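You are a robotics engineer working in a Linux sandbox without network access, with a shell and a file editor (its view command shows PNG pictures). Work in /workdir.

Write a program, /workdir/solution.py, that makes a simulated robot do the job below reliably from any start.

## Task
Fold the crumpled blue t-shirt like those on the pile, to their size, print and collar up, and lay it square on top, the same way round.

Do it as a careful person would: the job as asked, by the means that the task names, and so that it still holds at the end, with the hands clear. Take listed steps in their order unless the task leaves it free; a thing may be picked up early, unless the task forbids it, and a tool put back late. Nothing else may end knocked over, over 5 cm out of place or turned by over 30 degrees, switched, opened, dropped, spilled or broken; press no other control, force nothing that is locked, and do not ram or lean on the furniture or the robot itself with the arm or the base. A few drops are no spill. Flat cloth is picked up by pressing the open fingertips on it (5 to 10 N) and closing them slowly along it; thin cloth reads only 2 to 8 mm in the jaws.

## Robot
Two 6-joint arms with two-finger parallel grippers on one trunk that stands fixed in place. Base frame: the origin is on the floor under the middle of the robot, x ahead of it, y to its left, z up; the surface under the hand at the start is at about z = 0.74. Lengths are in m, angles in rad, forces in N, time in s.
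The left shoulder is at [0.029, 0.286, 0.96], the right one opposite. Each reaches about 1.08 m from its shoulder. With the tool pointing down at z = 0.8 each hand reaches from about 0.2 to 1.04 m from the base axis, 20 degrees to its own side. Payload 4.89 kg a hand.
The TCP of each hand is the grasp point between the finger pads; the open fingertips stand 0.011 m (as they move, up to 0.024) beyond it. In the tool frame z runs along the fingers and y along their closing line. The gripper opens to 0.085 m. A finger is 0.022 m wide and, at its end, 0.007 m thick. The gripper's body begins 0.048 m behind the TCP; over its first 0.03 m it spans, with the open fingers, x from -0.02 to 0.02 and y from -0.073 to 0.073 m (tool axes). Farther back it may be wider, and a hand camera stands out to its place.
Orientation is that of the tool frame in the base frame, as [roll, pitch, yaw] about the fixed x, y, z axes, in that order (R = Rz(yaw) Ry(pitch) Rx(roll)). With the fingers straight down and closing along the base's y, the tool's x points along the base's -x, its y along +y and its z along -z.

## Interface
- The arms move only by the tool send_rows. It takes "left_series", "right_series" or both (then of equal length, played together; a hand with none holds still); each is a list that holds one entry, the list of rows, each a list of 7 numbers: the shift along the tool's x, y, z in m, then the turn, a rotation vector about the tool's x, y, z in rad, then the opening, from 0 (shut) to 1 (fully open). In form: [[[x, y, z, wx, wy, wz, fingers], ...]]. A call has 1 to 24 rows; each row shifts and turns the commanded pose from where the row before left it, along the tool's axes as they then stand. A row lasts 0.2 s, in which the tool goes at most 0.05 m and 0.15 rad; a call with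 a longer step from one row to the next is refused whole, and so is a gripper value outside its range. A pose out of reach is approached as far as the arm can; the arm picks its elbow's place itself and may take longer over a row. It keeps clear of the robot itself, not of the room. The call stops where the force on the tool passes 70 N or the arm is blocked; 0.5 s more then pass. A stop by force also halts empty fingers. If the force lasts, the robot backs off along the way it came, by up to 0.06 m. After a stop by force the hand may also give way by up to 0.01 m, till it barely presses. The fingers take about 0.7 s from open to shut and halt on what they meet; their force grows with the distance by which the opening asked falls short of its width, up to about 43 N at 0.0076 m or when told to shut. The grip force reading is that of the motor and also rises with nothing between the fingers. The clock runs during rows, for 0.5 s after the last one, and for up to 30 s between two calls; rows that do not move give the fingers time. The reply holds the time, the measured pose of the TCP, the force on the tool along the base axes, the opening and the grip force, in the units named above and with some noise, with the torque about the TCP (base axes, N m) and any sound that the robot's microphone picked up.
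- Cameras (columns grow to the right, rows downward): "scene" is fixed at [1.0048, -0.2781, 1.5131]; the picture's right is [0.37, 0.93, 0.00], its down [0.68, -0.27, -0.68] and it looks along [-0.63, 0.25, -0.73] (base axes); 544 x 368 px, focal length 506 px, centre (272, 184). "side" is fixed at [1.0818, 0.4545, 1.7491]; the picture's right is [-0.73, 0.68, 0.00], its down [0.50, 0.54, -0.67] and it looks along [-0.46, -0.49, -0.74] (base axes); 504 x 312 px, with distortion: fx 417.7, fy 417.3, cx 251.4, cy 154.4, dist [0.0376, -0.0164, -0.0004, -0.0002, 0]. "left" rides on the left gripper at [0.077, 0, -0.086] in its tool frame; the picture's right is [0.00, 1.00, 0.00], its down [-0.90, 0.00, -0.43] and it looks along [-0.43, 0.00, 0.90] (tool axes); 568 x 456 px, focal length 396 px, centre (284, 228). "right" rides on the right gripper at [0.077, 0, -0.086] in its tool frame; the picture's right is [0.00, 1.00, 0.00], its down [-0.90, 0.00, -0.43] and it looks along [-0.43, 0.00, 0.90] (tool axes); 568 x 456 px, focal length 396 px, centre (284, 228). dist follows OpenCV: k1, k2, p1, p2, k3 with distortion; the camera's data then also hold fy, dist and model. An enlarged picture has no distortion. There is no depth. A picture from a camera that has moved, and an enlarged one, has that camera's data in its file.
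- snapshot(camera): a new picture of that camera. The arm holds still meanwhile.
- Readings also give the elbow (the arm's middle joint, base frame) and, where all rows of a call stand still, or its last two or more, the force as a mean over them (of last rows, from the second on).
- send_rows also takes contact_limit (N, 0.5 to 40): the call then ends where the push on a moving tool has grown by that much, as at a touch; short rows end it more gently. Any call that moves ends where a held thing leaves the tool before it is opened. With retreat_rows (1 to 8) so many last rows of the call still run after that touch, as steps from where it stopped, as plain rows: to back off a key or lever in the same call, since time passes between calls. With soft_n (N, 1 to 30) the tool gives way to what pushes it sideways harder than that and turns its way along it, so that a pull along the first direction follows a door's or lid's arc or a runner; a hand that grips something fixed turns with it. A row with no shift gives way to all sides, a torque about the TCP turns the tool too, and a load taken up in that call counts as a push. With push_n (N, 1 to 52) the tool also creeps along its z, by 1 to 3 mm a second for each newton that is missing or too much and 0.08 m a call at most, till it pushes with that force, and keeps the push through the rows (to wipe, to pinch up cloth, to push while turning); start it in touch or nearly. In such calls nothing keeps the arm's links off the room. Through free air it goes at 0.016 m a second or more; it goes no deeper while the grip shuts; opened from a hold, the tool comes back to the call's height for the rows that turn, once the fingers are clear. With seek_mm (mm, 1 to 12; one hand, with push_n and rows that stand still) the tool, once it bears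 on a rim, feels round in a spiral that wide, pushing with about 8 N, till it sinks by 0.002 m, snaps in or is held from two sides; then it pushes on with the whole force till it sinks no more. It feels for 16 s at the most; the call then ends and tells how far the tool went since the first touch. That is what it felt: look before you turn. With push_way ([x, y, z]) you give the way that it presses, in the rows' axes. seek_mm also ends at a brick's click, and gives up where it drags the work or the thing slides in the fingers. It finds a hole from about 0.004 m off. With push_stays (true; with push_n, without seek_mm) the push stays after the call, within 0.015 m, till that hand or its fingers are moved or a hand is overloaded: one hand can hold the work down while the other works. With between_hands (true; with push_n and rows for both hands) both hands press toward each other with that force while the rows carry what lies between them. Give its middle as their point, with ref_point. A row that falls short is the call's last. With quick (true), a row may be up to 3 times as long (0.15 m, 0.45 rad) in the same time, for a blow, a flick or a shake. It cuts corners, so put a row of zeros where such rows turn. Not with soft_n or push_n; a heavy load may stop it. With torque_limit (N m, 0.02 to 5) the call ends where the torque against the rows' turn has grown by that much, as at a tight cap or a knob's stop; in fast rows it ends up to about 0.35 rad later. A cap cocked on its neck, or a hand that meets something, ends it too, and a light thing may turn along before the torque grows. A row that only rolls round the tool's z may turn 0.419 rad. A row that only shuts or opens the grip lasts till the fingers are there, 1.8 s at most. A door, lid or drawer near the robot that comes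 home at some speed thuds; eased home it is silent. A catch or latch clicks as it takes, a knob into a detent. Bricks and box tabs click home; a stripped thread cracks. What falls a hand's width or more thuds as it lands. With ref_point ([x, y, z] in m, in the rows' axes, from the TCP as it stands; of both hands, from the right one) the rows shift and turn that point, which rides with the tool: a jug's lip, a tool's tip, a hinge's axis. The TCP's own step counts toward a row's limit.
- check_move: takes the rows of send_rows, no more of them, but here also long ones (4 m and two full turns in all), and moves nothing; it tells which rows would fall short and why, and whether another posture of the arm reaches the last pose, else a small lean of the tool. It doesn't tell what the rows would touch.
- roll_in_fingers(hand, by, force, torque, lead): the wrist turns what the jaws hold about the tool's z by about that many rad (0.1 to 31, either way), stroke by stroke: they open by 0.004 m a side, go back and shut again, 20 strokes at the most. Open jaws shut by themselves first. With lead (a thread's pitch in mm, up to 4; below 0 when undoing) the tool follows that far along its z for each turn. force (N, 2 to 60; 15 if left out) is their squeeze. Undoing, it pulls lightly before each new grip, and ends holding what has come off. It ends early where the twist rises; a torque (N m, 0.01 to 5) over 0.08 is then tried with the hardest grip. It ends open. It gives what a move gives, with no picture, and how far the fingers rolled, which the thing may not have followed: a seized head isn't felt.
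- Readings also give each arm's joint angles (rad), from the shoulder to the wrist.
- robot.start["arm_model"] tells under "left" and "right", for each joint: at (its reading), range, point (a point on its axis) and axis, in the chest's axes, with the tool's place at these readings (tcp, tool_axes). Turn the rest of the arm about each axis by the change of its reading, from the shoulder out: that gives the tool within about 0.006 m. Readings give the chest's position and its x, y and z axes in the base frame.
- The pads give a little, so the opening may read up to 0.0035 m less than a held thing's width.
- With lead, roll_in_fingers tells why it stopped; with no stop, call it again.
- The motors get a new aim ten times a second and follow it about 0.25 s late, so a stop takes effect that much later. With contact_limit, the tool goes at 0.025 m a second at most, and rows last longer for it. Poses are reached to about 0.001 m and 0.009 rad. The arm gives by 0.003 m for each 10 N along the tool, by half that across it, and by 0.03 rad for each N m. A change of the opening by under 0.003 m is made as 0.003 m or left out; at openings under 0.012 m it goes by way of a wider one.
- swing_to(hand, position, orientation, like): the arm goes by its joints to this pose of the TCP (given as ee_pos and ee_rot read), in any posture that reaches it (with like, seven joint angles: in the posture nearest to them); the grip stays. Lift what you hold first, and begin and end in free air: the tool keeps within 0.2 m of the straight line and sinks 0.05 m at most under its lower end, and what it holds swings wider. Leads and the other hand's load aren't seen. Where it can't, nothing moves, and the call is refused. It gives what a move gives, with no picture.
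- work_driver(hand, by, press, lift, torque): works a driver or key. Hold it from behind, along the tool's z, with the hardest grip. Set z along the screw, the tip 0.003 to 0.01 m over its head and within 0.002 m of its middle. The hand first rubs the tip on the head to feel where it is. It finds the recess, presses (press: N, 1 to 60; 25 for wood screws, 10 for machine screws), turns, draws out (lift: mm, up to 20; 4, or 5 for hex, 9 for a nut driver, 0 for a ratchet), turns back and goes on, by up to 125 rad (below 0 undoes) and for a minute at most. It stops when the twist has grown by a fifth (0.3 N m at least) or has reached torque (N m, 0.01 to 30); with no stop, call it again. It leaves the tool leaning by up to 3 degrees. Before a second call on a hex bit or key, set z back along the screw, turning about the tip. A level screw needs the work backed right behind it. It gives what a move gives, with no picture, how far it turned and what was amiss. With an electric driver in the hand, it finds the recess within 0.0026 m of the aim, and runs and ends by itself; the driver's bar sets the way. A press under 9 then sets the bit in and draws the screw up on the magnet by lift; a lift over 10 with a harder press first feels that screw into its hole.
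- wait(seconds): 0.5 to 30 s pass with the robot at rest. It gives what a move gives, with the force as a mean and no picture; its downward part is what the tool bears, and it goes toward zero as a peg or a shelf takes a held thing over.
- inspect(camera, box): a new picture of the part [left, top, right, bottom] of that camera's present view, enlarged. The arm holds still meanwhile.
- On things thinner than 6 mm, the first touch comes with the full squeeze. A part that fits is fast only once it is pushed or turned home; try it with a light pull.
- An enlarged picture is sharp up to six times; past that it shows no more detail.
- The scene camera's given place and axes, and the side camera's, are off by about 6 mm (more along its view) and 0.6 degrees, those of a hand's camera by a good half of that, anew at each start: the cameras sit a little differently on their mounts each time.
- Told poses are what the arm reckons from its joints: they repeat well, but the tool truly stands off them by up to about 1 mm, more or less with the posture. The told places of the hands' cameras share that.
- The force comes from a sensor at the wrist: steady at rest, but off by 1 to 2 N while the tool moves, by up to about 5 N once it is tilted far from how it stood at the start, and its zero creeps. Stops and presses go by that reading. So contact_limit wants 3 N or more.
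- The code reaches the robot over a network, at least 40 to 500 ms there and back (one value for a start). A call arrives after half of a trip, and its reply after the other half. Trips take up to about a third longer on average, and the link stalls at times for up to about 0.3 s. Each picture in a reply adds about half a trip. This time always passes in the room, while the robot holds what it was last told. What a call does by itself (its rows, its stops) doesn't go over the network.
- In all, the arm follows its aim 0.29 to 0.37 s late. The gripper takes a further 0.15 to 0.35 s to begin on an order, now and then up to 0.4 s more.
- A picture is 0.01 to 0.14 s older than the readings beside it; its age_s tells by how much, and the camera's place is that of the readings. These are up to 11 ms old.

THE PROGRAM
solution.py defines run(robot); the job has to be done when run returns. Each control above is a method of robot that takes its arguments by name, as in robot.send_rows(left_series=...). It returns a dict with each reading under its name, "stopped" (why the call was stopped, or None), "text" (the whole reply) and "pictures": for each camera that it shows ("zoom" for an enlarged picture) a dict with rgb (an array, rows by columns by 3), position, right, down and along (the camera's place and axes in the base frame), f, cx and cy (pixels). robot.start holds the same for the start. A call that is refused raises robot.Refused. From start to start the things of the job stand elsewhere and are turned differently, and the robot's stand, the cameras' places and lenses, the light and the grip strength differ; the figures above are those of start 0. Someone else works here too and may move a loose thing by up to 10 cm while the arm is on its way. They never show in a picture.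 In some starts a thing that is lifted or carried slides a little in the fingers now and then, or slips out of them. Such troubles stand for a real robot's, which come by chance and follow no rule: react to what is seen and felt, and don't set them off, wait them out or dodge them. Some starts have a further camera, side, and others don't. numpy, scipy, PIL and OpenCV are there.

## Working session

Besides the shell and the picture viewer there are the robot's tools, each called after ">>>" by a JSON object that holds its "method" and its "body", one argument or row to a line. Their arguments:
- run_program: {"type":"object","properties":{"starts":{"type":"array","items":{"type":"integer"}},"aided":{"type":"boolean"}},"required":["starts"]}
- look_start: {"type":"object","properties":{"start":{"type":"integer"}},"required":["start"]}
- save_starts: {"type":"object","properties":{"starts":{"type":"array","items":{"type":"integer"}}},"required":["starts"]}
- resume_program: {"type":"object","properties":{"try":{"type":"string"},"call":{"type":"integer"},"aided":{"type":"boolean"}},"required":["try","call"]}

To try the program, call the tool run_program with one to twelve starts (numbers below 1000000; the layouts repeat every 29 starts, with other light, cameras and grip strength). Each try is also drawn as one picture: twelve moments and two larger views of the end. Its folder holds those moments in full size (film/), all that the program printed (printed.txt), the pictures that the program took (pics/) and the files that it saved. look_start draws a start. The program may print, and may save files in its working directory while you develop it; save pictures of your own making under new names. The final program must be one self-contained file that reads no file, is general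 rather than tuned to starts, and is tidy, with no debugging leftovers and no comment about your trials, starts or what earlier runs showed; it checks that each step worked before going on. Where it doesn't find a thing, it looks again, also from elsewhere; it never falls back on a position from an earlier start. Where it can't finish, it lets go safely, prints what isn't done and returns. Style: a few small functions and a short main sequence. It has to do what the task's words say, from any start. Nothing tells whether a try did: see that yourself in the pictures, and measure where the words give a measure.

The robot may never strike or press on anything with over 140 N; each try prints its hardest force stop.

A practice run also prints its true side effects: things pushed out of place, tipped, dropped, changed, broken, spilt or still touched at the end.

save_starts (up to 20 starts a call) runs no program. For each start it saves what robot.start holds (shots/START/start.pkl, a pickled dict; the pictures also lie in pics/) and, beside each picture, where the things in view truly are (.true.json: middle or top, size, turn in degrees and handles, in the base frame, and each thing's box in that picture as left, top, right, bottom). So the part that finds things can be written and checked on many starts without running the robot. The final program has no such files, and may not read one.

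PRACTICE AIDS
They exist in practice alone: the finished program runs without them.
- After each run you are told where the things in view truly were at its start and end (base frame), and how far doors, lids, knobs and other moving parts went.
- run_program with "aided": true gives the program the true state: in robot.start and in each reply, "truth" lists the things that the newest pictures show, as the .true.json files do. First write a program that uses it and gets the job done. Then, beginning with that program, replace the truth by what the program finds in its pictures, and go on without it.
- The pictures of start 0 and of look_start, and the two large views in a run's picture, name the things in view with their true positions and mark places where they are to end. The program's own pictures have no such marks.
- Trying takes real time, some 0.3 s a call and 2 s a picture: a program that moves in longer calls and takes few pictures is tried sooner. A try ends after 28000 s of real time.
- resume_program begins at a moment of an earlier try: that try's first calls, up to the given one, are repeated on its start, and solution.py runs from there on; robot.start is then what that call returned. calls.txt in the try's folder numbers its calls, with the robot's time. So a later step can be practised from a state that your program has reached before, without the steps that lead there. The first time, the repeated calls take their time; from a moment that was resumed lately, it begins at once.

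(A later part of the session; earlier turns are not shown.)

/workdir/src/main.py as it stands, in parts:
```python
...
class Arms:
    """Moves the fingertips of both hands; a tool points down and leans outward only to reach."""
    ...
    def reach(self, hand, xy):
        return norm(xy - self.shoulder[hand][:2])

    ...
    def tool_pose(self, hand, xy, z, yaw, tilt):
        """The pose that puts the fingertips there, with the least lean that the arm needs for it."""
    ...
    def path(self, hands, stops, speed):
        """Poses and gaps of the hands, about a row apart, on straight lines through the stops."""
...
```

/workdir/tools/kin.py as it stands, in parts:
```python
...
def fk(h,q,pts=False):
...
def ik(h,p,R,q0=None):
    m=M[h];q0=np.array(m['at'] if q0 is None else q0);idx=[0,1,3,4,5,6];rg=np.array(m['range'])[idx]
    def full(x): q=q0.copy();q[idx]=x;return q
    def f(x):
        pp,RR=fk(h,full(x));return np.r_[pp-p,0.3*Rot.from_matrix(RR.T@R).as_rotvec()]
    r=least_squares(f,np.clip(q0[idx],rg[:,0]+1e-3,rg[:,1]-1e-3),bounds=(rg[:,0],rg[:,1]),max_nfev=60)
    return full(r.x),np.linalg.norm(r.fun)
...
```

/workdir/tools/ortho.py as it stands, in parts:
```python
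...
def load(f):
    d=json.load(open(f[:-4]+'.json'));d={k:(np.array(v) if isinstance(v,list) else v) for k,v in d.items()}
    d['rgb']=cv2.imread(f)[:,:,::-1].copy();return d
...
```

```bash
cd /workdir && cat tools/build.py tools/ed.py tools/res.py src/v.py src/r2.py tools/brief.sh tools/notes.py; ls src tools; ls runs | tail -40
```

```text
import sys,re
src=open('/workdir/src/main.py').read()
if 'final' in sys.argv:
    src=''.join(l for l in src.splitlines(True) if '#dev' not in l)
else:
    src+='\n'+open('/workdir/tools/dev.py').read()
    for f in sys.argv[1:]: src+='\n'+open(f).read()
open('/workdir/solution.py','w').write(src)
compile(src,'solution.py','exec')
import re
P='/workdir/src/main.py'
S={'s':open(P).read()}
def rep(a,b,n=1):
    assert S['s'].count(a)>=1,a
    assert n==0 or S['s'].count(a)==n,(a,S['s'].count(a))
    S['s']=S['s'].replace(a,b)
def fn(name,new):
    """replace a top-level function (with its decorator)"""
    m=re.search(r'^(@\w+\n)?def '+name+r'\(.*?(?=^\S(?!.*#dev)|\Z)',S['s'],re.S|re.M) if False else None
    L=S['s'].split('\n');i=next(k for k,l in enumerate(L) if l.startswith('def '+name+'('))
    j=i+1
    while j<len(L) and (not L[j] or L[j][0]==' '): j+=1
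    while not L[j-1]: j-=1
    if L[i-1].startswith('@'): i-=1
    if not new.strip(): j+=2
    L[i:j]=new.strip('\n').split('\n') if new.strip() else [];S['s']='\n'.join(L)
def save(): open(P,'w').write(S['s']);compile(S['s'],P,'exec')
def resumed(robot,layout,site,aim=(0,0)):
    """dev: Arms and Desk for a resumed try"""
    s0=_pickle.load(open('/workdir/shots/0/start.pkl','rb'))
    robot.start.setdefault('arm_model',s0['arm_model']); robot.start.setdefault('pictures',{})
    if not robot.start['pictures']: robot.start['pictures']={'scene':0}
    robot=Spy(robot); arms=Arms(robot); arms.aim_error['left']+=aim
    for h in HANDS:
        g=robot.start[h+'_finger_gap']; arms.gap[h]=0 if g<0.012 else min(g,OPEN)
    t=_pickle.load(open('/workdir/tools/tables.pkl','rb'))[layout]
    pile=Packet(Frame(t['pile'],np.array([np.cos(t['yaw']),np.sin(t['yaw'])])),0.239,0.206,0.778,None)
    return arms,Desk(filled(t['box']),pile,Frame(site,np.array([1.,0])))
VAR.update(snap=0); VARS=[dict(tug=0.012,late=1),dict(tug=0.022,late=0)]
ATTEMPTS=2
VAR.update(snap=1,tilt=0.22,dz=1)
def run(robot):
    arms,desk=resumed(robot,24,(0.6,0.12),(-0.005,-0.004))
    pile=desk.pile._replace(frame=Frame((0.596,-0.322),np.array([1.,-0.03])))
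    hand='right'; xy=np.array([0.71,0.12])
    view = see(picture_of(arms, hand, xy, 1.12), TABLE + 0.012)
    patches = outlines(view.cloth & desk.top & ~covered(pile, 0.012))
    packet, length, width = box(patches[0], desk.site.u)
    span=width-0.044
    picks = {h: rim(patches[0], packet.at(0, SIDE[h] * span / 2), -packet.u, 0.032) for h in HANDS}
    pinch(arms, desk, picks, 0.05, 0.22)
    def two(F,a,z,t=0): return {h:x._replace(tilt=-SIDE[h]*t) for h,x in abreast(F,a,span,z,True).items()}
    P=pile.frame;T=pile.top
    arms.move(two(packet,-0.07,TABLE+0.12),two(packet,0.0,T+length+0.02),two(P,0.02,T+length+0.02,0.2),speed=0.16,rest=2); cams(arms)
    place0=arms.place
    arms.place=lambda h: place0(h)._replace(tilt=-SIDE[h]*0.2,yaw=-SIDE[h]*np.pi/2)
    arms.move(two(P,0.0,T+length-0.03,0.2),two(P,-0.07,T+length-0.08,0.2),two(P,-0.15,T+0.07,0.2),two(P,-0.19,T+0.015,0.2),speed=0.12); cams(arms)
    arms.move(two(P,-0.14,T+0.015,0.2),speed=0.08); cams(arms)
    arms.move(two(P,-0.088,T+0.02,0.2),speed=0.08); cams(arms)
    arms.grip(HANDS, 0.022)
    arms.move(two(P,-0.15,T+0.04,0.2),speed=0.08); cams(arms)
    arms.move(two(P,-0.15,T+0.14,0),speed=0.15)
    arms.place=place0
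    view = see(picture_of(arms, hand, pile.frame.origin, 1.2, pile.frame.yaw), pile.top + 0.015)
    show('final', pile.frame.origin, [corners_of(*pile[:3])], [], half=0.2)
python tools/notes.py $1 | grep -v 'gaps\|stretch\|hem?\|cuffs\|neck\|body\|aim\|flat at\|>> pile' | sed 's/t=None >> //; s/t=[0-9.]* >> //' | cut -c1-200 | awk '/^==/{printf "\n%s",$0;next}{gsub(/^ +/,"");printf " | %s",$0}END{print ""}'
import sys,glob,re
for d in sorted(glob.glob('runs/'+sys.argv[1]+'*')):
    print('==',d);last='';st=[]
    for l in open(d+'/log.txt'):
        if l.startswith('#'):
            last=l.split()[0]+' '+l.split()[1]
            if 'STOP' in l: print('  ',l[:250].strip())
        elif l.startswith('>> stretch'): st.append('%s:%s'%tuple(l.split()[2:4]))
        elif l.startswith('>>') or ('note' in l and ('short' in l or 'reach' in l or 'sound' in l or 'heard' in l)):
            if st: print('     stretch',' '.join(st[-5:]),'n=%d'%len(st));st=[]
            print('  ',last,l.strip().replace(', ',',')[:300])
    if st: print('     stretch',' '.join(st[-5:]),'n=%d'%len(st))
src:
main.py
main_018.py
main_021.py
main_030.py
main_032.py
r1.py
r2.py
v.py
x_check.py

tools:
brief.sh
build.py
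cat.py
crop.py
dev.py
ed.py
grid.py
kin.py
lg.py
lib0.py
lib1.py
mont.py
notes.py
ortho.py
plan.py
reach.py
res.py
t1.py
t10.py
t2.py
t3.py
t4.py
t5.py
t6.py
t7.py
t8.py
t9.py
tables.pkl
tables.py
028_start21
029_start24
030_start24
031_start29
031_start34
031_start35
031_start40
031_start48
031_start56
032_start30
032_start31
032_start32
032_start33
032_start36
032_start37
033_start38
033_start39
033_start41
033_start42
033_start43
033_start44
033_start45
033_start46
033_start47
033_start49
033_start50
033_start52
034_start46
035_start53
035_start54
035_start55
035_start57
035_start58
035_start59
035_start60
035_start61
035_start62
035_start63
035_start64
035_start75
```

```bash
cd /workdir && cat tools/t10.py; cat src/dev.py 2>/dev/null; sh tools/brief.sh 035
```

```text
import sys,glob,re;sys.path.insert(0,'tools')
exec(open('src/main.py').read());exec(open('tools/dev.py').read())
note=lambda *a:None; show=lambda *a,**k:None
def from_png(f):
    im=cv2.imread(f)[::-1,::-1]; red=((im[...,2]>250)&(im[...,1]<5)&(im[...,0]<5)).astype(np.uint8)
    c=max(cv2.findContours(red,cv2.RETR_EXTERNAL,cv2.CHAIN_APPROX_NONE)[0],key=cv2.contourArea)[:,0,::-1]
    return outlines(filled((c-360)*0.001+(0.7,0)))[0]
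site=Frame((0.7,0),np.array([1.,0]))
if __name__=='__main__':
  for d in sorted(glob.glob('runs/0[23]*')):
    if d<'runs/020': continue
    fs=sorted(glob.glob(d+'/d*'))
    for i,f in enumerate(fs):
        if 'triangle' not in f: continue
        o=from_png(f)
        if find_hem(o,site): continue
        nxt=fs[i+1] if i+1<len(fs) and 'hem' in fs[i+1] else None
        ok=bool(find_hem(from_png(nxt),site)) if nxt else None
        peak=o[np.argmax(o@site.u)]
        ends=sorted((o[np.argmax(o@(s*site.v-0.5*site.u))] for s in (1,-1)),key=lambda e:norm(e-peak))
        E=Frame(ends[0],peak-ends[0]);L=norm(peak-ends[0]);al,ac=E.local(o);ac=ac*np.sign(E.v@site.u)
        prof=[ac[abs(al-a)<0.004].max() for a in np.arange(0.06,L-0.015,0.01)]
        print(f[5:],ok,'near %.3f far %.3f'%(L,norm(peak-ends[1])),'dev %.3f %.3f'%(min(prof),max(prof)),'L' if ends[0][1]>0 else 'R')

== runs/035_start53 | >> layout 33711 {'snap': 0,'tug': 0.022,'late': 0} | #7 site [0.61,0.12] 0.0 0.907 0.05999999865889549 | #56 misfit 0.0 0.0 False | #71 hem out 0.062 | #85 hem out 0.069 | #92 strip 0.486 0.209 0.221 0.203 -3.721 | #104 packet 0.249 0.216 0.221 0.923 | #104 neat [0.004,0.004,0.006,0.006] 0.914 0.829 48.54 [-0.047,0.0] | #104 stand [0.0,0.0] | #106 packet 0.249 0.216 0.221 0.92 | #106 neat [0.004,0.004,0.007,0.006] 0.914 0.834 48.78 [-0.047,0.0] | #114 neat [0.002,0.021,0.012,0.008] 0.872 0.857 50.36 [-0.039,-0.0]
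== runs/035_start54 | >> layout 33810 {'snap': 0,'tug': 0.012,'late': 1} | #7 site [0.58,0.05] 0.0 0.846 0.05400000140070915 | #56 misfit 0.0 0.0 False | #71 hem out 0.05 | #85 hem out 0.067 | #92 strip 0.48 0.196 0.207 0.189 -3.248 | #95 MISS | #97 strip 0.482 0.196 0.209 0.188 -2.953 | #100 MISS | #102 strip 0.483 0.195 0.207 0.187 -3.889 | #102 SETBACK the sides are not folded straight | #113 site [0.58,0.05] 0.0 0.846 0.054999999701976776 | #158 SETBACK the hem does not show
== runs/035_start55 | >> layout 32065 {'snap': 0,'tug': 0.022,'late': 0} | #7 site [0.76,0.03] 0.0 0.999 0.019999999552965164 | #56 misfit 0.0 0.0 False | #71 hem out 0.061 | #85 hem out 0.071 | #92 strip 0.477 0.202 0.211 0.198 -0.734 | #104 packet 0.235 0.203 0.21 0.929 | #104 neat [-0.001,-0.001,0.002,0.001] 0.91 0.852 49.36 [-0.028,-0.001] | #104 stand [-0.09,0.07] | #114 packet 0.235 0.203 0.21 0.93 | #114 neat [0.002,0.002,0.001,0.001] 0.907 0.853 49.4 [-0.028,-0.001] | #122 neat [0.003,0.023,0.004,0.013] 0.88 0.891 56.82 [-0.021,-0.001] | #128 neat [0.024,-0.001,0.006,0.02] 0.891 0.897 56.48 [-0.043,0.012]
== runs/035_start57 | >> layout 36459 {'snap': 0,'tug': 0.022,'late': 0} | #7 site [0.64,0.18] 0.546 0.967 0.02199999988079071 | #59 misfit 0.0 0.0 False | #74 hem out 0.041 | #76 catch 4.3 | #88 hem out 0.075 | #95 strip 0.488 0.216 0.226 0.205 0.119 | #98 t=246.7 real=28/1142 send_rows [24]  STOP:stopped in row 13 (left hand): the held thing left the tool; the commanded pose is now the measured one L [0.6273, 0.2491, 0.9383] F[-0.5, -1.1, 0.3] g | #98 SETBACK stopped in row 13 (left hand): the held thing left the tool; the commanded pose is now the measured one | #113 site [0.64,0.18] 0.409 0.966 0.024000000208616257 | #160 SETBACK the hem does not show
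== runs/035_start58 | >> layout 31651 {'snap': 0,'tug': 0.022,'late': 0} | #7 site [0.67,0.09] 0.0 0.944 0.024000000208616257 | #56 misfit 0.0 0.0 False | #71 hem out 0.062 | #85 hem out 0.038 | #87 catch 6.1 | #92 strip 0.464 0.212 0.22 0.197 -1.708 | #103 packet 0.239 0.209 0.223 0.88 | #103 neat [0.001,0.001,0.012,0.007] 0.847 0.857 51.12 [-0.049,-0.001] | #103 SETBACK the shirt is not folded neatly | #114 site [0.67,0.08] -0.276 0.939 0.019999999552965164 | #163 misfit 0.0 0.0 False | #178 hem out 0.058 | #192 hem out 0.072 | #199 strip 0.476 0.199 0.216 0.191 -4.606 | #211 packet 0.231 0.199 0.214 0.92 | #211 neat [-0.004,-0.004,0.003,0.007] 0.861 0.83 49.32 [-0.031,0.006] | #211 stand [0.0,0.0] | #213 packet 0.227 0.199 0.214 0.931 | #213 neat [-0.005,-0.005,0.003,0.007] 0.873 0.826 49.08 [-0.029,0.006] | #221 neat [0.003,0.023,0.012,0.007] 0.881 0.835 51.34 [-0.021,0.004]
== runs/035_start59 | >> layout 34794 {'snap': 0,'tug': 0.012,'late': 1} | #7 site [0.77,0.15] 0.0 1.061 0.02199999988079071 | #56 misfit 0.0 0.0 False | #71 hem out 0.064 | #76 t=160.9 real=13/802 send_rows [4]  STOP:stopped in row 4 (right hand): the arm was blocked (forearm on something outside); the commanded pose is now the measured one R [0.9673, 0.1193, 0.792] F | #76 SETBACK stopped in row 4 (right hand): the arm was blocked (forearm on something outside); the commanded pose is now the measured one | #88 site [0.76,0.15] -0.0 1.052 0.019999999552965164 | #135 SETBACK the hem does not show
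== runs/035_start60 | >> layout 33918 {'snap': 0,'tug': 0.012,'late': 1} | #7 site [0.61,0.13] -0.0 0.913 0.06199999898672104 | #54 misfit 0.0 0.0 False | #69 hem out 0.061 | #83 hem out 0.066 | #90 strip 0.486 0.195 0.207 0.19 -2.357 | #102 packet 0.248 0.201 0.211 0.93 | #102 neat [0.005,0.005,-0.0,0.003] 0.919 0.855 51.46 [-0.045,0.004] | #102 stand [0.0,0.0] | #104 packet 0.247 0.201 0.211 0.934 | #104 neat [0.004,0.004,-0.001,0.003] 0.926 0.855 51.5 [-0.045,0.004] | #112 neat [0.002,0.017,0.004,0.01] 0.878 0.873 53.2 [-0.035,0.002]
== runs/035_start61 | >> layout 37956 {'snap': 0,'tug': 0.012,'late': 1} | #7 site [0.67,0.19] 0.0 0.996 0.02199999988079071 | #28 SETBACK the shirt lies too near the pile | #39 site [0.66,0.19] -0.0 0.987 0.02199999988079071 | #101 SETBACK the hem does not show
== runs/035_start62 | >> layout 31896 {'snap': 0,'tug': 0.012,'late': 1} | #7 site [0.67,0.0] -0.0 0.905 0.026000000536441803 | #58 misfit 0.0 0.0 False | #73 hem out 0.068 | #87 hem out 0.067 | #94 strip 0.481 0.209 0.22 0.204 0.715 | #106 packet 0.244 0.212 0.218 0.929 | #106 neat [0.003,0.003,0.005,0.006] 0.91 0.891 53.86 [-0.046,0.002] | #106 stand [-0.09,-0.0] | #114 packet 0.243 0.212 0.217 0.926 | #114 neat [0.006,0.006,0.005,0.005] 0.906 0.882 53.62 [-0.046,0.002] | #122 neat [0.002,0.02,0.01,0.014] 0.88 0.928 55.2 [-0.038,0.005] | #126 neat [0.011,0.014,0.003,0.025] 0.876 0.922 54.84 [-0.044,0.01]
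== runs/035_start63 | >> layout 34861 {'snap': 0,'tug': 0.022,'late': 0} | #7 site [0.71,0.12] 0.0 0.994 0.024000000208616257 | #56 misfit 0.0 0.0 False | #71 hem out 0.067 | #85 hem out 0.075 | #92 strip 0.479 0.226 0.232 0.215 -0.764 | #92 SETBACK the sides are not folded straight | #103 site [0.71,0.11] -0.0 0.989 0.019999999552965164 | #149 SETBACK the hem does not show
== runs/035_start64 | >> layout 33061 {'snap': 0,'tug': 0.022,'late': 0} | #7 site [0.76,0.0] -0.0 0.988 0.026000000536441803 | #44 misfit 0.0 0.0 False | #59 hem out 0.063 | #73 hem out 0.068 | #80 strip 0.48 0.202 0.21 0.196 0.319 | #92 packet 0.235 0.208 0.214 0.946 | #92 neat [-0.002,-0.002,0.003,0.002] 0.925 0.895 54.54 [-0.033,0.001] | #92 stand [-0.19,-0.0] | #100 packet 0.235 0.208 0.214 0.946 | #100 neat [0.002,0.002,0.004,0.003] 0.924 0.896 54.62 [-0.033,0.001] | #108 neat [0.005,0.008,0.013,0.02] 0.873 0.89 55.36 [-0.032,0.0] | #112 neat [0.017,-0.002,0.003,0.028] 0.867 0.903 55.02 [-0.042,0.005] | #112 SETBACK the shirt does not lie square on the pile | #130 SETBACK the shirt was not found
== runs/035_start75 | >> layout 29722 {'snap': 0,'tug': 0.012,'late': 1} | #7 site [0.58,0.0] -0.0 0.823 0.0560000017285347 | #54 misfit 0.0 0.0 False | #69 hem out 0.068 | #83 hem out 0.069 | #90 strip 0.488 0.206 0.214 0.2 0.159 | #93 MISS | #95 strip 0.492 0.205 0.212 0.198 0.367 | #98 MISS | #100 strip 0.482 0.206 0.212 0.201 -0.034 | #103 SETBACK the fingers missed the cloth | #114 site [0.58,0.0] -0.0 0.823 0.0560000017285347 | #161 SETBACK the hem does not show
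```

```bash
cd /workdir && cat tools/dev.py tools/cat.py; for s in 54 57 59 61 63 75; do ls runs/035_start$s/d*.png | tr '\n' ' '; echo; done
```

```text
import time as _time, pickle as _pickle
class Spy:
    """development wrapper: logs every call (and the truth when aided) to log.txt"""
    def __init__(s, robot):
        s._r=robot; s.start=robot.start; s.Refused=robot.Refused; s.f=open('log.txt','a'); s.n=0; s.truth=None; s.t0=_time.time()
        s._truth(robot.start)
        p=np.r_[robot.start['left_ee_pos'],robot.start['right_ee_pos']]; DEV['layout']=int(round(p.sum()*1e4)); VAR.update(VARS[DEV['layout']%len(VARS)] if VARS else {}); s.log('>> layout',DEV['layout'],VAR)
    def _truth(s,r):
        for th in r.get('truth') or []:
            if th['name']=='blue t-shirt':
                s.truth=th; s.log('      truth own',th['own_corners'],'neck',th['neck'],'open',th['lies_open'],'top',th['top_z'],{k:v for k,v in th.items() if k not in('name','centre','corners','top_z','own_corners','lies_open','neck','box')})
    def log(s,*a): print(*a,file=s.f,flush=True)
    def __getattr__(s,name):
        fn=getattr(s._r,name)
        def call(**kw):
            t=_time.time(); r=fn(**kw); s.n+=1
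            opt={k:v for k,v in kw.items() if not k.endswith('series')}
            hs=[h for h in('left','right') if h+'_series' in kw or kw.get('hand')==h]
            txt=' | '.join(f"{h[0].upper()} {r[h+'_ee_pos']} F{r[h+'_contact_force']} gap {r[h+'_finger_gap']} {r[h+'_grip_force']}" for h in hs if h+'_ee_pos' in r)
            n=[len(kw[h+'_series'][0]) for h in hs if h+'_series' in kw]
            s.log(f"#{s.n} t={r.get('t')} real={_time.time()-t:.0f}/{_time.time()-s.t0:.0f} {name} {n[:1] or ''} {opt or ''} {'STOP:'+str(r['stopped']) if r.get('stopped') else ''} {txt}")
            extra=[l for l in r.get('text','').split('\n') if l and not l.startswith(('t:','left_','right_','chest','left joints','right joints'))]
            if extra: s.log('      note',' / '.join(extra)[:400])
            s._truth(r)
            return r
        return call
DEV={'n':0,'log':None}
def note(*a):
    with open('log.txt','a') as f: print('>>',*[np.round(x,3).tolist() if isinstance(x,(float,np.floating,np.ndarray,tuple,list)) else x for x in a],file=f)
def show(name,mid,lines=(),points=(),half=0.36):
    im=np.clip(DEV['ortho']*1.3,0,255).astype(np.uint8);k=1 if half>0.4 else 2
    im=cv2.resize(im,None,fx=k,fy=k,interpolation=cv2.INTER_CUBIC)
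    px=lambda p:np.round(((np.asarray(p)-GRID[0,0])/CELL+0.5)*k-0.5).astype(np.int32)[...,::-1]
    for l,c in zip(lines,[(255,0,0),(0,200,0),(255,255,0),(255,0,255)]*3): cv2.polylines(im,[np.ascontiguousarray(px(l))],True,c,1)
    for p in points: cv2.circle(im,tuple(int(v) for v in px(p)),4,(255,255,255),1)
    c,r=px(mid);h=int(half/CELL*k);im=np.pad(im,((h,h),(h,h),(0,0)))[r:r+2*h,c:c+2*h][::-1,::-1]
    DEV['n']+=1;cv2.imwrite('d%02d_%s.png'%(DEV['n'],name),im[:,:,::-1])
def corners_of(F,l,w): return F.at(np.array([1,1,-1,-1])*l/2,np.array([1,-1,-1,1])*w/2)
LAYOUT={0: [0.534, 0.173, 1.08, 0.696, -0.342, 1.041], 1: [0.587, 0.318, 1.092, 0.612, -0.133, 1.034], 2: [0.576, 0.308, 1.057, 0.555, -0.078, 1.005], 3: [0.44, 0.527, 1.061, 0.56, 0.022, 1.068], 4: [0.534, 0.172, 1.031, 0.675, -0.343, 1.071], 5: [0.618, 0.276, 1.106, 0.587, -0.2, 1.0], 6: [0.588, 0.188, 1.033, 0.689, -0.314, 1.04], 7: [0.577, 0.281, 1.003, 0.546, -0.297, 1.006], 8: [0.647, 0.321, 1.061, 0.523, -0.201, 1.074], 9: [0.544, 0.135, 1.008, 0.508, -0.36, 1.052], 10: [0.559, 0.487, 1.054, 0.558, -0.052, 1.008], 11: [0.534, 0.173, 1.005, 0.592, -0.275, 1.01], 12: [0.59, 0.414, 1.077, 0.578, -0.192, 1.085], 13: [0.524, 0.199, 1.032, 0.507, -0.24, 1.076], 14: [0.434, 0.565, 1.093, 0.618, -0.018, 1.008], 15: [0.674, 0.44, 1.082, 0.547, -0.124, 1.074], 16: [0.606, 0.18, 1.026, 0.603, -0.346, 1.094], 17: [0.554, 0.084, 1.036, 0.527, -0.497, 1.018], 18: [0.533, 0.171, 1.091, 0.62, -0.264, 1.088], 19: [0.557, 0.06, 1.037, 0.418, -0.499, 1.081], 20: [0.539, 0.153, 1.005, 0.552, -0.217, 1.031], 21: [0.55, 0.109, 1.081, 0.54, -0.298, 1.102], 22: [0.515, 0.359, 1.027, 0.55, -0.105, 1.074], 23: [0.573, 0.184, 1.009, 0.602, -0.41, 1.022], 24: [0.648, 0.263, 1.046, 0.537, -0.284, 1.072], 25: [0.538, 0.156, 1.076, 0.675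, -0.242, 1.027], 26: [0.568, 0.257, 1.009, 0.562, -0.237, 1.042], 27: [0.56, 0.003, 1.061, 0.51, -0.571, 1.057], 28: [0.534, 0.389, 1.054, 0.55, -0.108, 1.035]}
VAR={};VARS={}
def snap(arms,hands):
    if VAR.get('snap'):
        for h in hands: arms.robot.snapshot(camera=h)
def cams(arms):
    if VAR.get('snap'):
        for c in ('scene','side'):
            if c in arms.robot.start['pictures']: arms.robot.snapshot(camera=c)
import sys,numpy as np,cv2
out=sys.argv[1];cols=int(sys.argv[2]);W=int(sys.argv[3]);fs=sys.argv[4:]
ims=[]
import os
for f in [f for f in fs if os.path.exists(f)]:
    im=cv2.imread(f)
    H=int(W*0.8)
    s=min(W/im.shape[1],H/im.shape[0]);im=cv2.resize(im,None,fx=s,fy=s,interpolation=cv2.INTER_AREA if s<1 else cv2.INTER_CUBIC)
    c=np.zeros((H,W,3),np.uint8);c[:im.shape[0],:im.shape[1]]=im[:H,:W]
    cv2.putText(c,'/'.join(f.replace('pics/','').split('/')[-2:])[:-4],(3,14),0,0.45,(0,0,255),1);ims.append(c)
while len(ims)%cols: ims.append(np.zeros_like(ims[0]))
cv2.imwrite(out,np.vstack([np.hstack(ims[i:i+cols]) for i in range(0,len(ims),cols)]))
runs/035_start54/d01_pile.png runs/035_start54/d02_heap.png runs/035_start54/d03_tail.png runs/035_start54/d04_triangle.png runs/035_start54/d05_hem.png runs/035_start54/d06_flat.png runs/035_start54/d07_side.png runs/035_start54/d08_side.png runs/035_start54/d09_side.png runs/035_start54/d10_side.png runs/035_start54/d11_strip.png runs/035_start54/d12_strip.png runs/035_start54/d13_strip.png runs/035_start54/d14_pile.png runs/035_start54/d15_heap.png runs/035_start54/d16_tail.png runs/035_start54/d17_tail.png runs/035_start54/d18_triangle.png runs/035_start54/d19_hem.png 
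runs/035_start57/d01_pile.png runs/035_start57/d02_heap.png runs/035_start57/d03_tail.png runs/035_start57/d04_triangle.png runs/035_start57/d05_hem.png runs/035_start57/d06_flat.png runs/035_start57/d07_side.png runs/035_start57/d08_side.png runs/035_start57/d09_side.png runs/035_start57/d10_side.png runs/035_start57/d11_strip.png runs/035_start57/d12_pile.png runs/035_start57/d13_heap.png runs/035_start57/d14_tail.png runs/035_start57/d15_tail.png runs/035_start57/d16_triangle.png runs/035_start57/d17_hem.png 
runs/035_start59/d01_pile.png runs/035_start59/d02_heap.png runs/035_start59/d03_tail.png runs/035_start59/d04_triangle.png runs/035_start59/d05_hem.png runs/035_start59/d06_flat.png runs/035_start59/d07_side.png runs/035_start59/d08_side.png runs/035_start59/d09_pile.png runs/035_start59/d10_heap.png runs/035_start59/d11_tail.png runs/035_start59/d12_tail.png runs/035_start59/d13_triangle.png runs/035_start59/d14_hem.png 
runs/035_start61/d01_pile.png runs/035_start61/d02_heap.png runs/035_start61/d03_tail.png runs/035_start61/d04_triangle.png runs/035_start61/d05_pile.png runs/035_start61/d06_heap.png runs/035_start61/d07_tail.png runs/035_start61/d08_tail.png runs/035_start61/d09_tail.png runs/035_start61/d10_triangle.png runs/035_start61/d11_hem.png 
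runs/035_start63/d01_pile.png runs/035_start63/d02_heap.png runs/035_start63/d03_tail.png runs/035_start63/d04_triangle.png runs/035_start63/d05_hem.png runs/035_start63/d06_flat.png runs/035_start63/d07_side.png runs/035_start63/d08_side.png runs/035_start63/d09_side.png runs/035_start63/d10_side.png runs/035_start63/d11_strip.png runs/035_start63/d12_pile.png runs/035_start63/d13_heap.png runs/035_start63/d14_tail.png runs/035_start63/d15_tail.png runs/035_start63/d16_triangle.png runs/035_start63/d17_hem.png 
runs/035_start75/d01_pile.png runs/035_start75/d02_heap.png runs/035_start75/d03_tail.png runs/035_start75/d04_triangle.png runs/035_start75/d05_hem.png runs/035_start75/d06_flat.png runs/035_start75/d07_side.png runs/035_start75/d08_side.png runs/035_start75/d09_side.png runs/035_start75/d10_side.png runs/035_start75/d11_strip.png runs/035_start75/d12_strip.png runs/035_start75/d13_strip.png runs/035_start75/d14_pile.png runs/035_start75/d15_heap.png runs/035_start75/d16_tail.png runs/035_start75/d17_tail.png runs/035_start75/d18_triangle.png runs/035_start75/d19_hem.png 
```

```bash
cd /workdir/runs && python ../tools/cat.py ../view/a.png 4 420 035_start54/d18* 035_start54/d19* 035_start57/d16* 035_start57/d17* 035_start59/d13* 035_start59/d14* 035_start61/d10* 035_start61/d11* 035_start63/d16* 035_start63/d17* 035_start75/d18* 035_start75/d19* 035_start53/d04* 035_start53/d05* 035_start60/d04* 035_start60/d05*
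```

```text
(no output)
```

View /workdir/view/a.png

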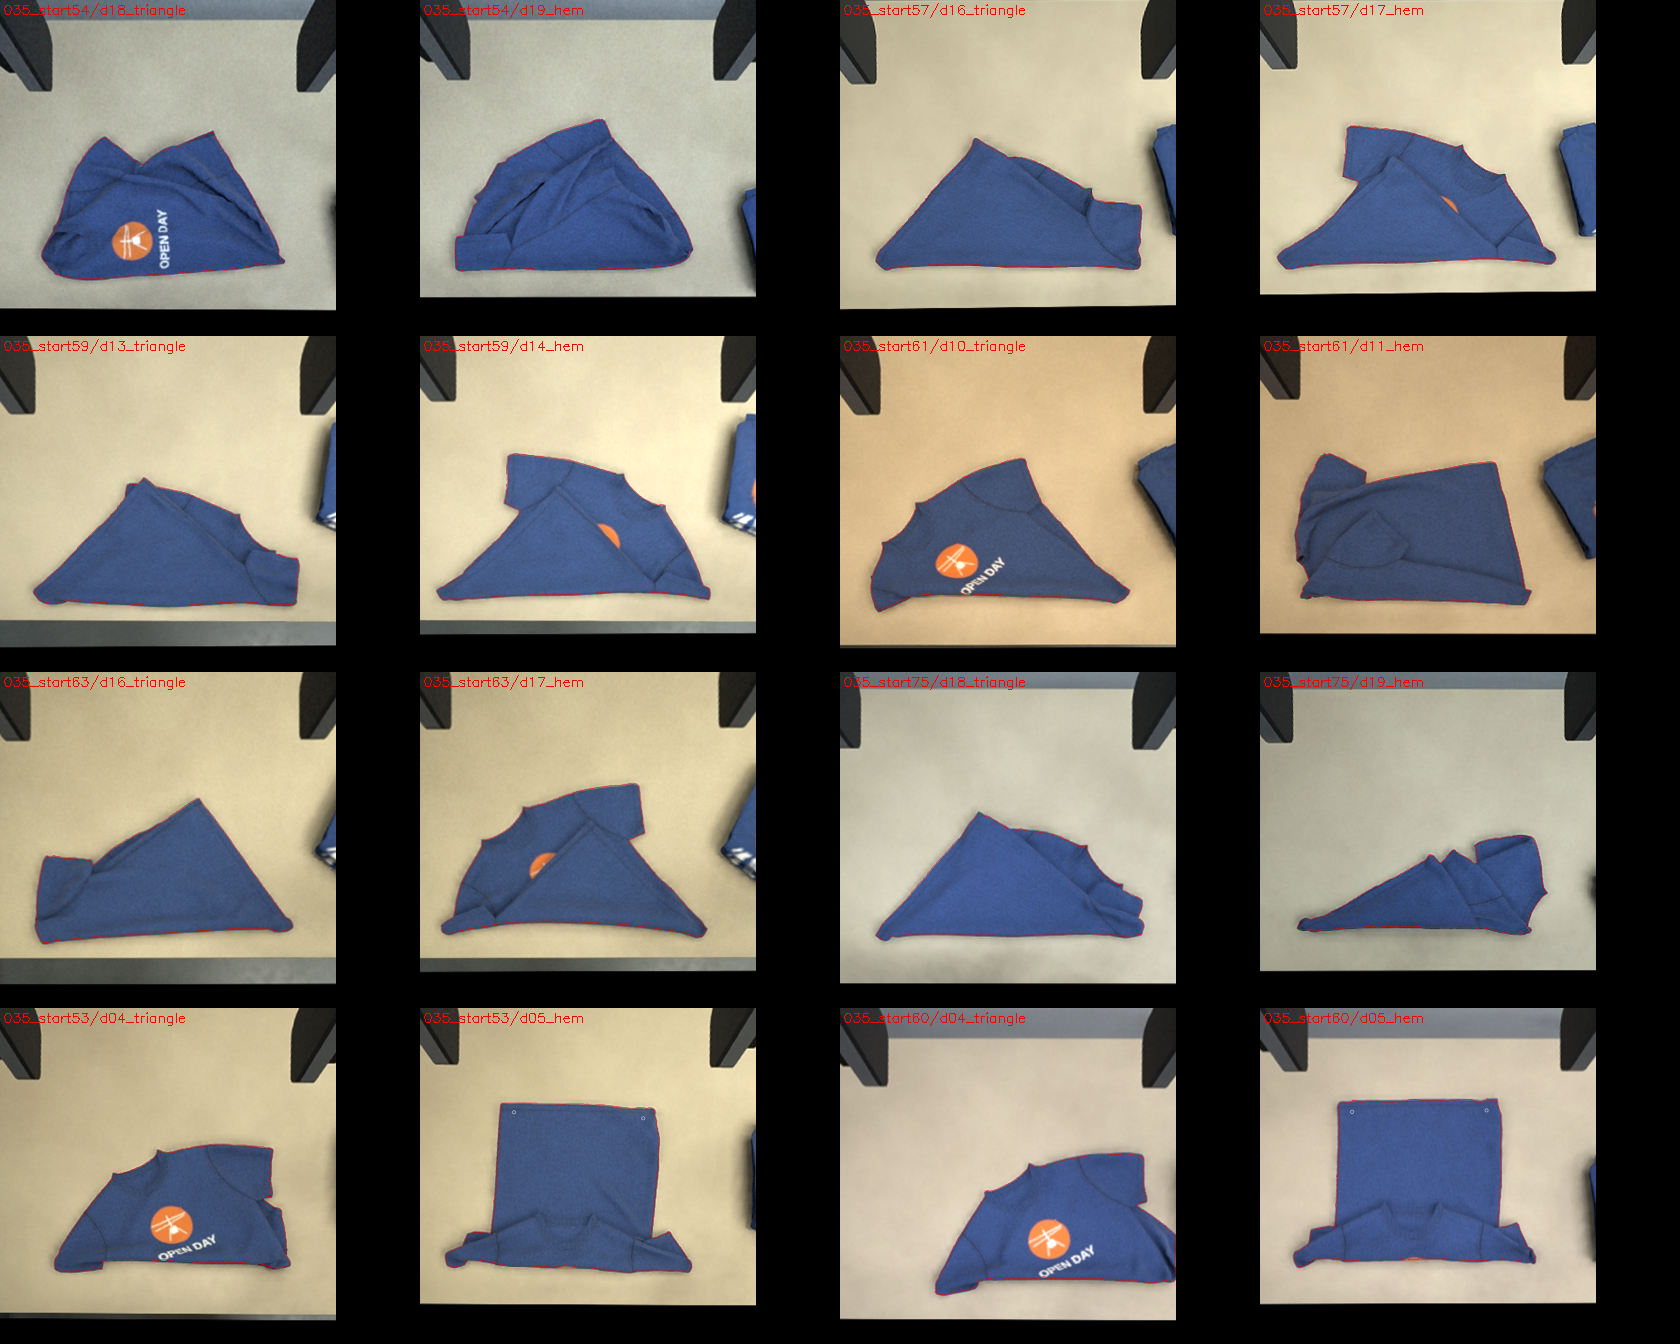

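```bash
cd /workdir && grep -n '^#7[0-9] ' -A1 runs/035_start59/log.txt | cut -c1-420; cat tools/kin.py | head -70; cat tools/t9.py; python tools/t9.py
```

```text
117:#70 t=147.8 real=6/732 send_rows [19]   L [0.6203, 0.1511, 1.2961] F[-0.4, 0.1, -0.2] gap 0.0853 0.0 | R [0.4477, -0.4293, 1.0708] F[0.2, 0.4, -0.5] gap 0.0276 0.0
118:#71 t=None real=1/733 snapshot  {'camera': 'left'}  
119-      note taken
--
121:#72 t=153.0 real=6/740 send_rows [20]   L [0.45, 0.5759, 1.0733] F[-0.2, -1.0, 0.4] gap 0.0853 0.0 | R [0.9552, -0.0089, 0.7705] F[-0.3, 1.5, 0.3] gap 0.0407 0.1
122:#73 t=155.2 real=15/754 send_rows [7] {'push_n': 7}  R [0.9491, 0.0101, 0.7684] F[-0.8, -0.6, 7.3] gap 0.0024 38.8
123->> gaps [2.4]
124:#74 t=157.7 real=23/778 send_rows [9]   R [0.9694, 0.0796, 0.7733] F[-0.9, 3.3, -0.5] gap 0.002 38.8
125:#75 t=159.1 real=11/789 send_rows [1]   R [0.9692, 0.0798, 0.774] F[-1.1, 3.4, 1.1] gap 0.028 0.2
126:#76 t=160.9 real=13/802 send_rows [4]  STOP:stopped in row 4 (right hand): the arm was blocked (forearm on something outside); the commanded pose is now the measured one R [0.9673, 0.1193, 0.792] F[-1.6, 3.5, -1.0] gap 0.028 0.1
127-      note the right forearm leant on something, up to 66 N / hardest press of base, trunk or arm so far: 46 N / stops so far: 1 / stopped in row 4 (right hand): the arm was blocked (forearm on something outside); the commanded pose is now the measured one
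--
129:#77 t=162.6 real=7/809 send_rows [4]   L [0.4497, 0.5003, 1.1235] F[-0.6, 0.2, -0.5] gap 0.0853 0.0
130-      note the right forearm leant on something, up to 10 N / hardest press of base, trunk or arm so far: 46 N / stops so far: 1
131:#78 t=168.3 real=7/816 send_rows [24]   R [0.4765, -0.4679, 1.1121] F[0.5, 0.8, -0.6] gap 0.028 0.1
132-      note the right forearm leant on something, up to 10 N / hardest press of base, trunk or arm so far: 46 N / stops so far: 1
133:#79 t=169.3 real=1/817 send_rows [1]   R [0.4496, -0.4996, 1.1231] F[0.5, 0.4, -0.1] gap 0.028 0.0
134-      note hardest press of base, trunk or arm so far: 46 N / stops so far: 1
import numpy as np,pickle
from scipy.spatial.transform import Rotation as Rot
from scipy.optimize import least_squares
D=pickle.load(open('/workdir/shots/0/start.pkl','rb'))
M=D['arm_model'];CH=np.array([0,0,0.96])
def fk(h,q,pts=False):
    m=M[h];R=np.eye(3);t=np.zeros(3);P=[]
    for i in range(7):
        a=np.array(m['axis'][i]);p=np.array(m['point'][i])
        P.append(R@p+t+CH)
        if not a.any(): continue
        Ri=Rot.from_rotvec(a*(q[i]-m['at'][i])).as_matrix()
        t=t+R@(p-Ri@p);R=R@Ri
    out=R@np.array(m['tcp'])+t+CH,R@np.array(m['tool_axes']).T
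    return (*out,np.array(P)) if pts else out
def ik(h,p,R,q0=None):
    m=M[h];q0=np.array(m['at'] if q0 is None else q0);idx=[0,1,3,4,5,6];rg=np.array(m['range'])[idx]
    def full(x): q=q0.copy();q[idx]=x;return q
    def f(x):
        pp,RR=fk(h,full(x));return np.r_[pp-p,0.3*Rot.from_matrix(RR.T@R).as_rotvec()]
    r=least_squares(f,np.clip(q0[idx],rg[:,0]+1e-3,rg[:,1]-1e-3),bounds=(rg[:,0],rg[:,1]),max_nfev=60)
    return full(r.x),np.linalg.norm(r.fun)
if __name__=='__main__':
    import sys;sys.path.insert(0,'/workdir/tools')
    from lib0 import down
    for z,tilt in [(0.75,0),(0.75,-0.5),(1.1,0),(1.3,0),(1.4,0),(1.4,-0.6),(1.55,-1.0),(1.55,-1.57)]:
        out=[]
        for x in np.arange(0.3,1.25,0.05):
            q,e=ik('left',np.array([x,0.42,z]),down(0,tilt).as_matrix())
            if e<1e-3: out.append(round(x,2))
        print(z,tilt,out[0] if out else None,out[-1] if out else None)
import sys,glob,pickle,time;sys.path.insert(0,'tools')
exec(open('src/main.py').read());exec(open('tools/dev.py').read())
note=lambda *a:None; show=lambda *a,**k:None
T=pickle.load(open('tools/tables.pkl','rb'))
class R: start=pickle.load(open('shots/0/start.pkl','rb'))
arms=Arms(R)
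for s in range(29):
    t=T[s];F=Frame(t['pile'],np.array([np.cos(t['yaw']),np.sin(t['yaw'])]));pile=Packet(F,0.239,0.206,0.78,None)
    top=filled(t['box']);S=plan_site(arms,top,pile);pk=Packet(Frame(S.at(0.11,0),S.u),0.245,0.21,None,None)
    out=[]
    for REACH in (1.05,1.0):
        st=plan_stand(arms,Desk(top,pile,S),pk);out.append((np.round(F.local(st),2).tolist(),round(float(arms.reach('left',st+F.at(0.14,0.08)-F.origin)),2)))
    print(s,S.origin.round(2),out)
0 [0.67 0.09] [([0.0, 0.0], 0.96), ([0.0, 0.0], 0.96)]
1 [0.76 0.15] [([-0.05, 0.0], 1.05), ([-0.11, -0.0], 1.0)]
2 [0.61 0.13] [([0.0, 0.0], 0.89), ([0.0, 0.0], 0.89)]
3 [0.67 0.2 ] [([0.0, 0.0], 0.85), ([0.0, 0.0], 0.85)]
4 [0.68 0.01] [([-0.08, -0.0], 1.05), ([-0.13, 0.02], 0.99)]
5 [0.72 0.11] [([-0.06, -0.0], 1.05), ([-0.11, -0.0], 1.0)]
6 [0.77 0.  ] [([-0.19, -0.0], 1.04), ([-0.22, 0.05], 1.0)]
7 [0.67 0.05] [([0.0, 0.0], 0.96), ([0.0, 0.0], 0.96)]
8 [0.76 0.09] [([-0.07, -0.0], 1.05), ([-0.11, 0.06], 0.99)]
9 [0.72 0.  ] [([-0.0, 0.03], 1.04), ([0.0, 0.08], 1.0)]
10 [0.63 0.15] [([0.0, 0.0], 0.89), ([0.0, 0.0], 0.89)]
11 [0.67 0.08] [([0.0, 0.0], 1.04), ([-0.05, -0.0], 1.0)]
12 [0.6  0.12] [([0.0, 0.0], 0.86), ([0.0, 0.0], 0.86)]
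13 [0.6  0.06] [([0.0, 0.0], 1.03), ([-0.04, -0.0], 1.0)]
14 [0.67 0.27] [([0.0, 0.0], 0.83), ([0.0, 0.0], 0.83)]
15 [0.65 0.2 ] [([0.0, 0.0], 0.93), ([0.0, 0.0], 0.93)]
16 [0.59 0.1 ] [([0.0, 0.0], 0.92), ([0.0, 0.0], 0.92)]
17 [0.56 0.  ] [([0.09, 0.0], 0.91), ([0.09, 0.0], 0.91)]
18 [0.67 0.13] [([0.0, 0.0], 0.94), ([0.0, 0.0], 0.94)]
19 [0.61 0.  ] [([-0.1, 0.12], 1.05), ([-0.15, 0.14], 1.0)]
20 [0.67 0.13] [([0.0, 0.0], 0.96), ([0.0, 0.0], 0.96)]
21 [0.59 0.1 ] [([0.0, 0.0], 0.86), ([0.0, 0.0], 0.86)]
22 [0.87 0.2 ] [([0.0, 0.0], 0.89), ([0.0, 0.0], 0.89)]
23 [0.72 0.  ] [([-0.02, 0.03], 1.05), ([0.0, 0.11], 1.0)]
24 [0.56 0.06] [([0.0, 0.0], 0.95), ([0.0, 0.0], 0.95)]
25 [0.56 0.06] [([0.01, -0.0], 0.87), ([0.01, -0.0], 0.87)]
26 [0.76 0.02] [([-0.09, 0.06], 1.05), ([-0.12, 0.12], 0.99)]
27 [0.65 0.  ] [([0.0, 0.12], 1.05), ([0.0, 0.17], 1.0)]
28 [0.64 0.18] [([0.0, 0.0], 0.86), ([0.0, 0.0], 0.86)]
```

```bash
cd /workdir && cat > tools/t11.py <<'EOF'
import sys,glob,pickle,time;sys.path.insert(0,'tools')
exec(open('src/main.py').read());exec(open('tools/dev.py').read())
import kin
class R: start=pickle.load(open('shots/0/start.pkl','rb'))
arms=Arms(R)
T=pickle.load(open('tools/tables.pkl','rb'));print(T[1]['pile'],T[1]['yaw'],T[1]['box'])
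for xy,z in [((0.955,0.0),0.745),((0.975,0.08),0.754),((0.975,0.12),0.76),((0.99,0.12),0.76)]:
    xy=np.array(xy)
    for yaw in (0.2,):
        p,Rr=arms.tool_pose('right',xy,z,yaw,0)
        q,e=kin.ik('right',p,Rr.as_matrix())
        print(xy,arms.reach('right',xy).round(3),'lean',np.arccos(-Rr.apply([0,0,1])[2]).round(2),e.round(4),q.round(2));print(kin.fk('right',q,True)[2].round(3)[3:])
EOF
python tools/t11.py; grep -n 'right_joint\|right_elbow' runs/035_start59/printed.txt | tail -3; ls runs/035_start59
```

```text
[0.811, -0.243] -0.24434609527920614 [[ 0.4903226   0.7478044 ]
 [ 0.5060079  -0.67171264]
 [ 1.2136784  -0.6638931 ]
 [ 1.197993    0.75562394]]
[0.955 0.   ] 0.989 lean 0.33 0.0 [0.29 1.35 0.   0.43 2.11 1.52 0.1 ]
[[ 0.456 -0.295  1.052]
 [ 0.823 -0.185  0.968]
 [ 0.786 -0.064  0.968]
 [ 0.906 -0.023  0.906]]
[0.975 0.08 ] 1.043 lean 0.62 0.0 [0.35 1.41 0.   0.44 2.47 1.48 0.18]
[[ 0.452 -0.27   1.028]
 [ 0.806 -0.141  0.919]
 [ 0.763 -0.022  0.919]
 [ 0.89   0.034  0.896]]
[0.975 0.12 ] 1.062 lean 0.79 0.0 [0.38 1.45 0.   0.45 2.68 1.46 0.22]
[[ 0.449 -0.257  1.012]
 [ 0.794 -0.12   0.886]
 [ 0.747 -0.002  0.886]
 [ 0.874  0.06   0.885]]
[0.99 0.12] 1.075 lean 1.02 0.0 [0.37 1.53 0.   0.44 2.99 1.44 0.24]
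[[ 0.454 -0.261  0.977]
 [ 0.79  -0.131  0.822]
 [ 0.744 -0.013  0.822]
 [ 0.867  0.049  0.856]]
calls.txt
d01_pile.png
d02_heap.png
d03_tail.png
d04_triangle.png
d05_hem.png
d06_flat.png
d07_side.png
d08_side.png
d09_pile.png
d10_heap.png
d11_tail.png
d12_tail.png
d13_triangle.png
d14_hem.png
film
film.png
log.txt
pics
printed.txt
solution.py
```

```bash
cd /workdir/runs && ls 033_start43/d*; python ../tools/cat.py ../view/a.png 3 560 035_start61/d03* 035_start61/d04* 033_start43/d04* 035_start54/d11* 035_start54/d12* 035_start75/d11* 035_start75/d12* 035_start57/d11* 035_start63/d11*
```

```text
033_start43/d01_pile.png
033_start43/d02_heap.png
033_start43/d03_tail.png
033_start43/d04_triangle.png
033_start43/d05_hem.png
033_start43/d06_heap.png
033_start43/d07_tail.png
033_start43/d08_triangle.png
033_start43/d09_hem.png
033_start43/d10_flat.png
033_start43/d11_side.png
033_start43/d12_side.png
033_start43/d13_side.png
033_start43/d14_side.png
033_start43/d15_strip.png
033_start43/d16_pile.png
033_start43/d17_packet.png
033_start43/d18_packet.png
033_start43/d19_final.png
```

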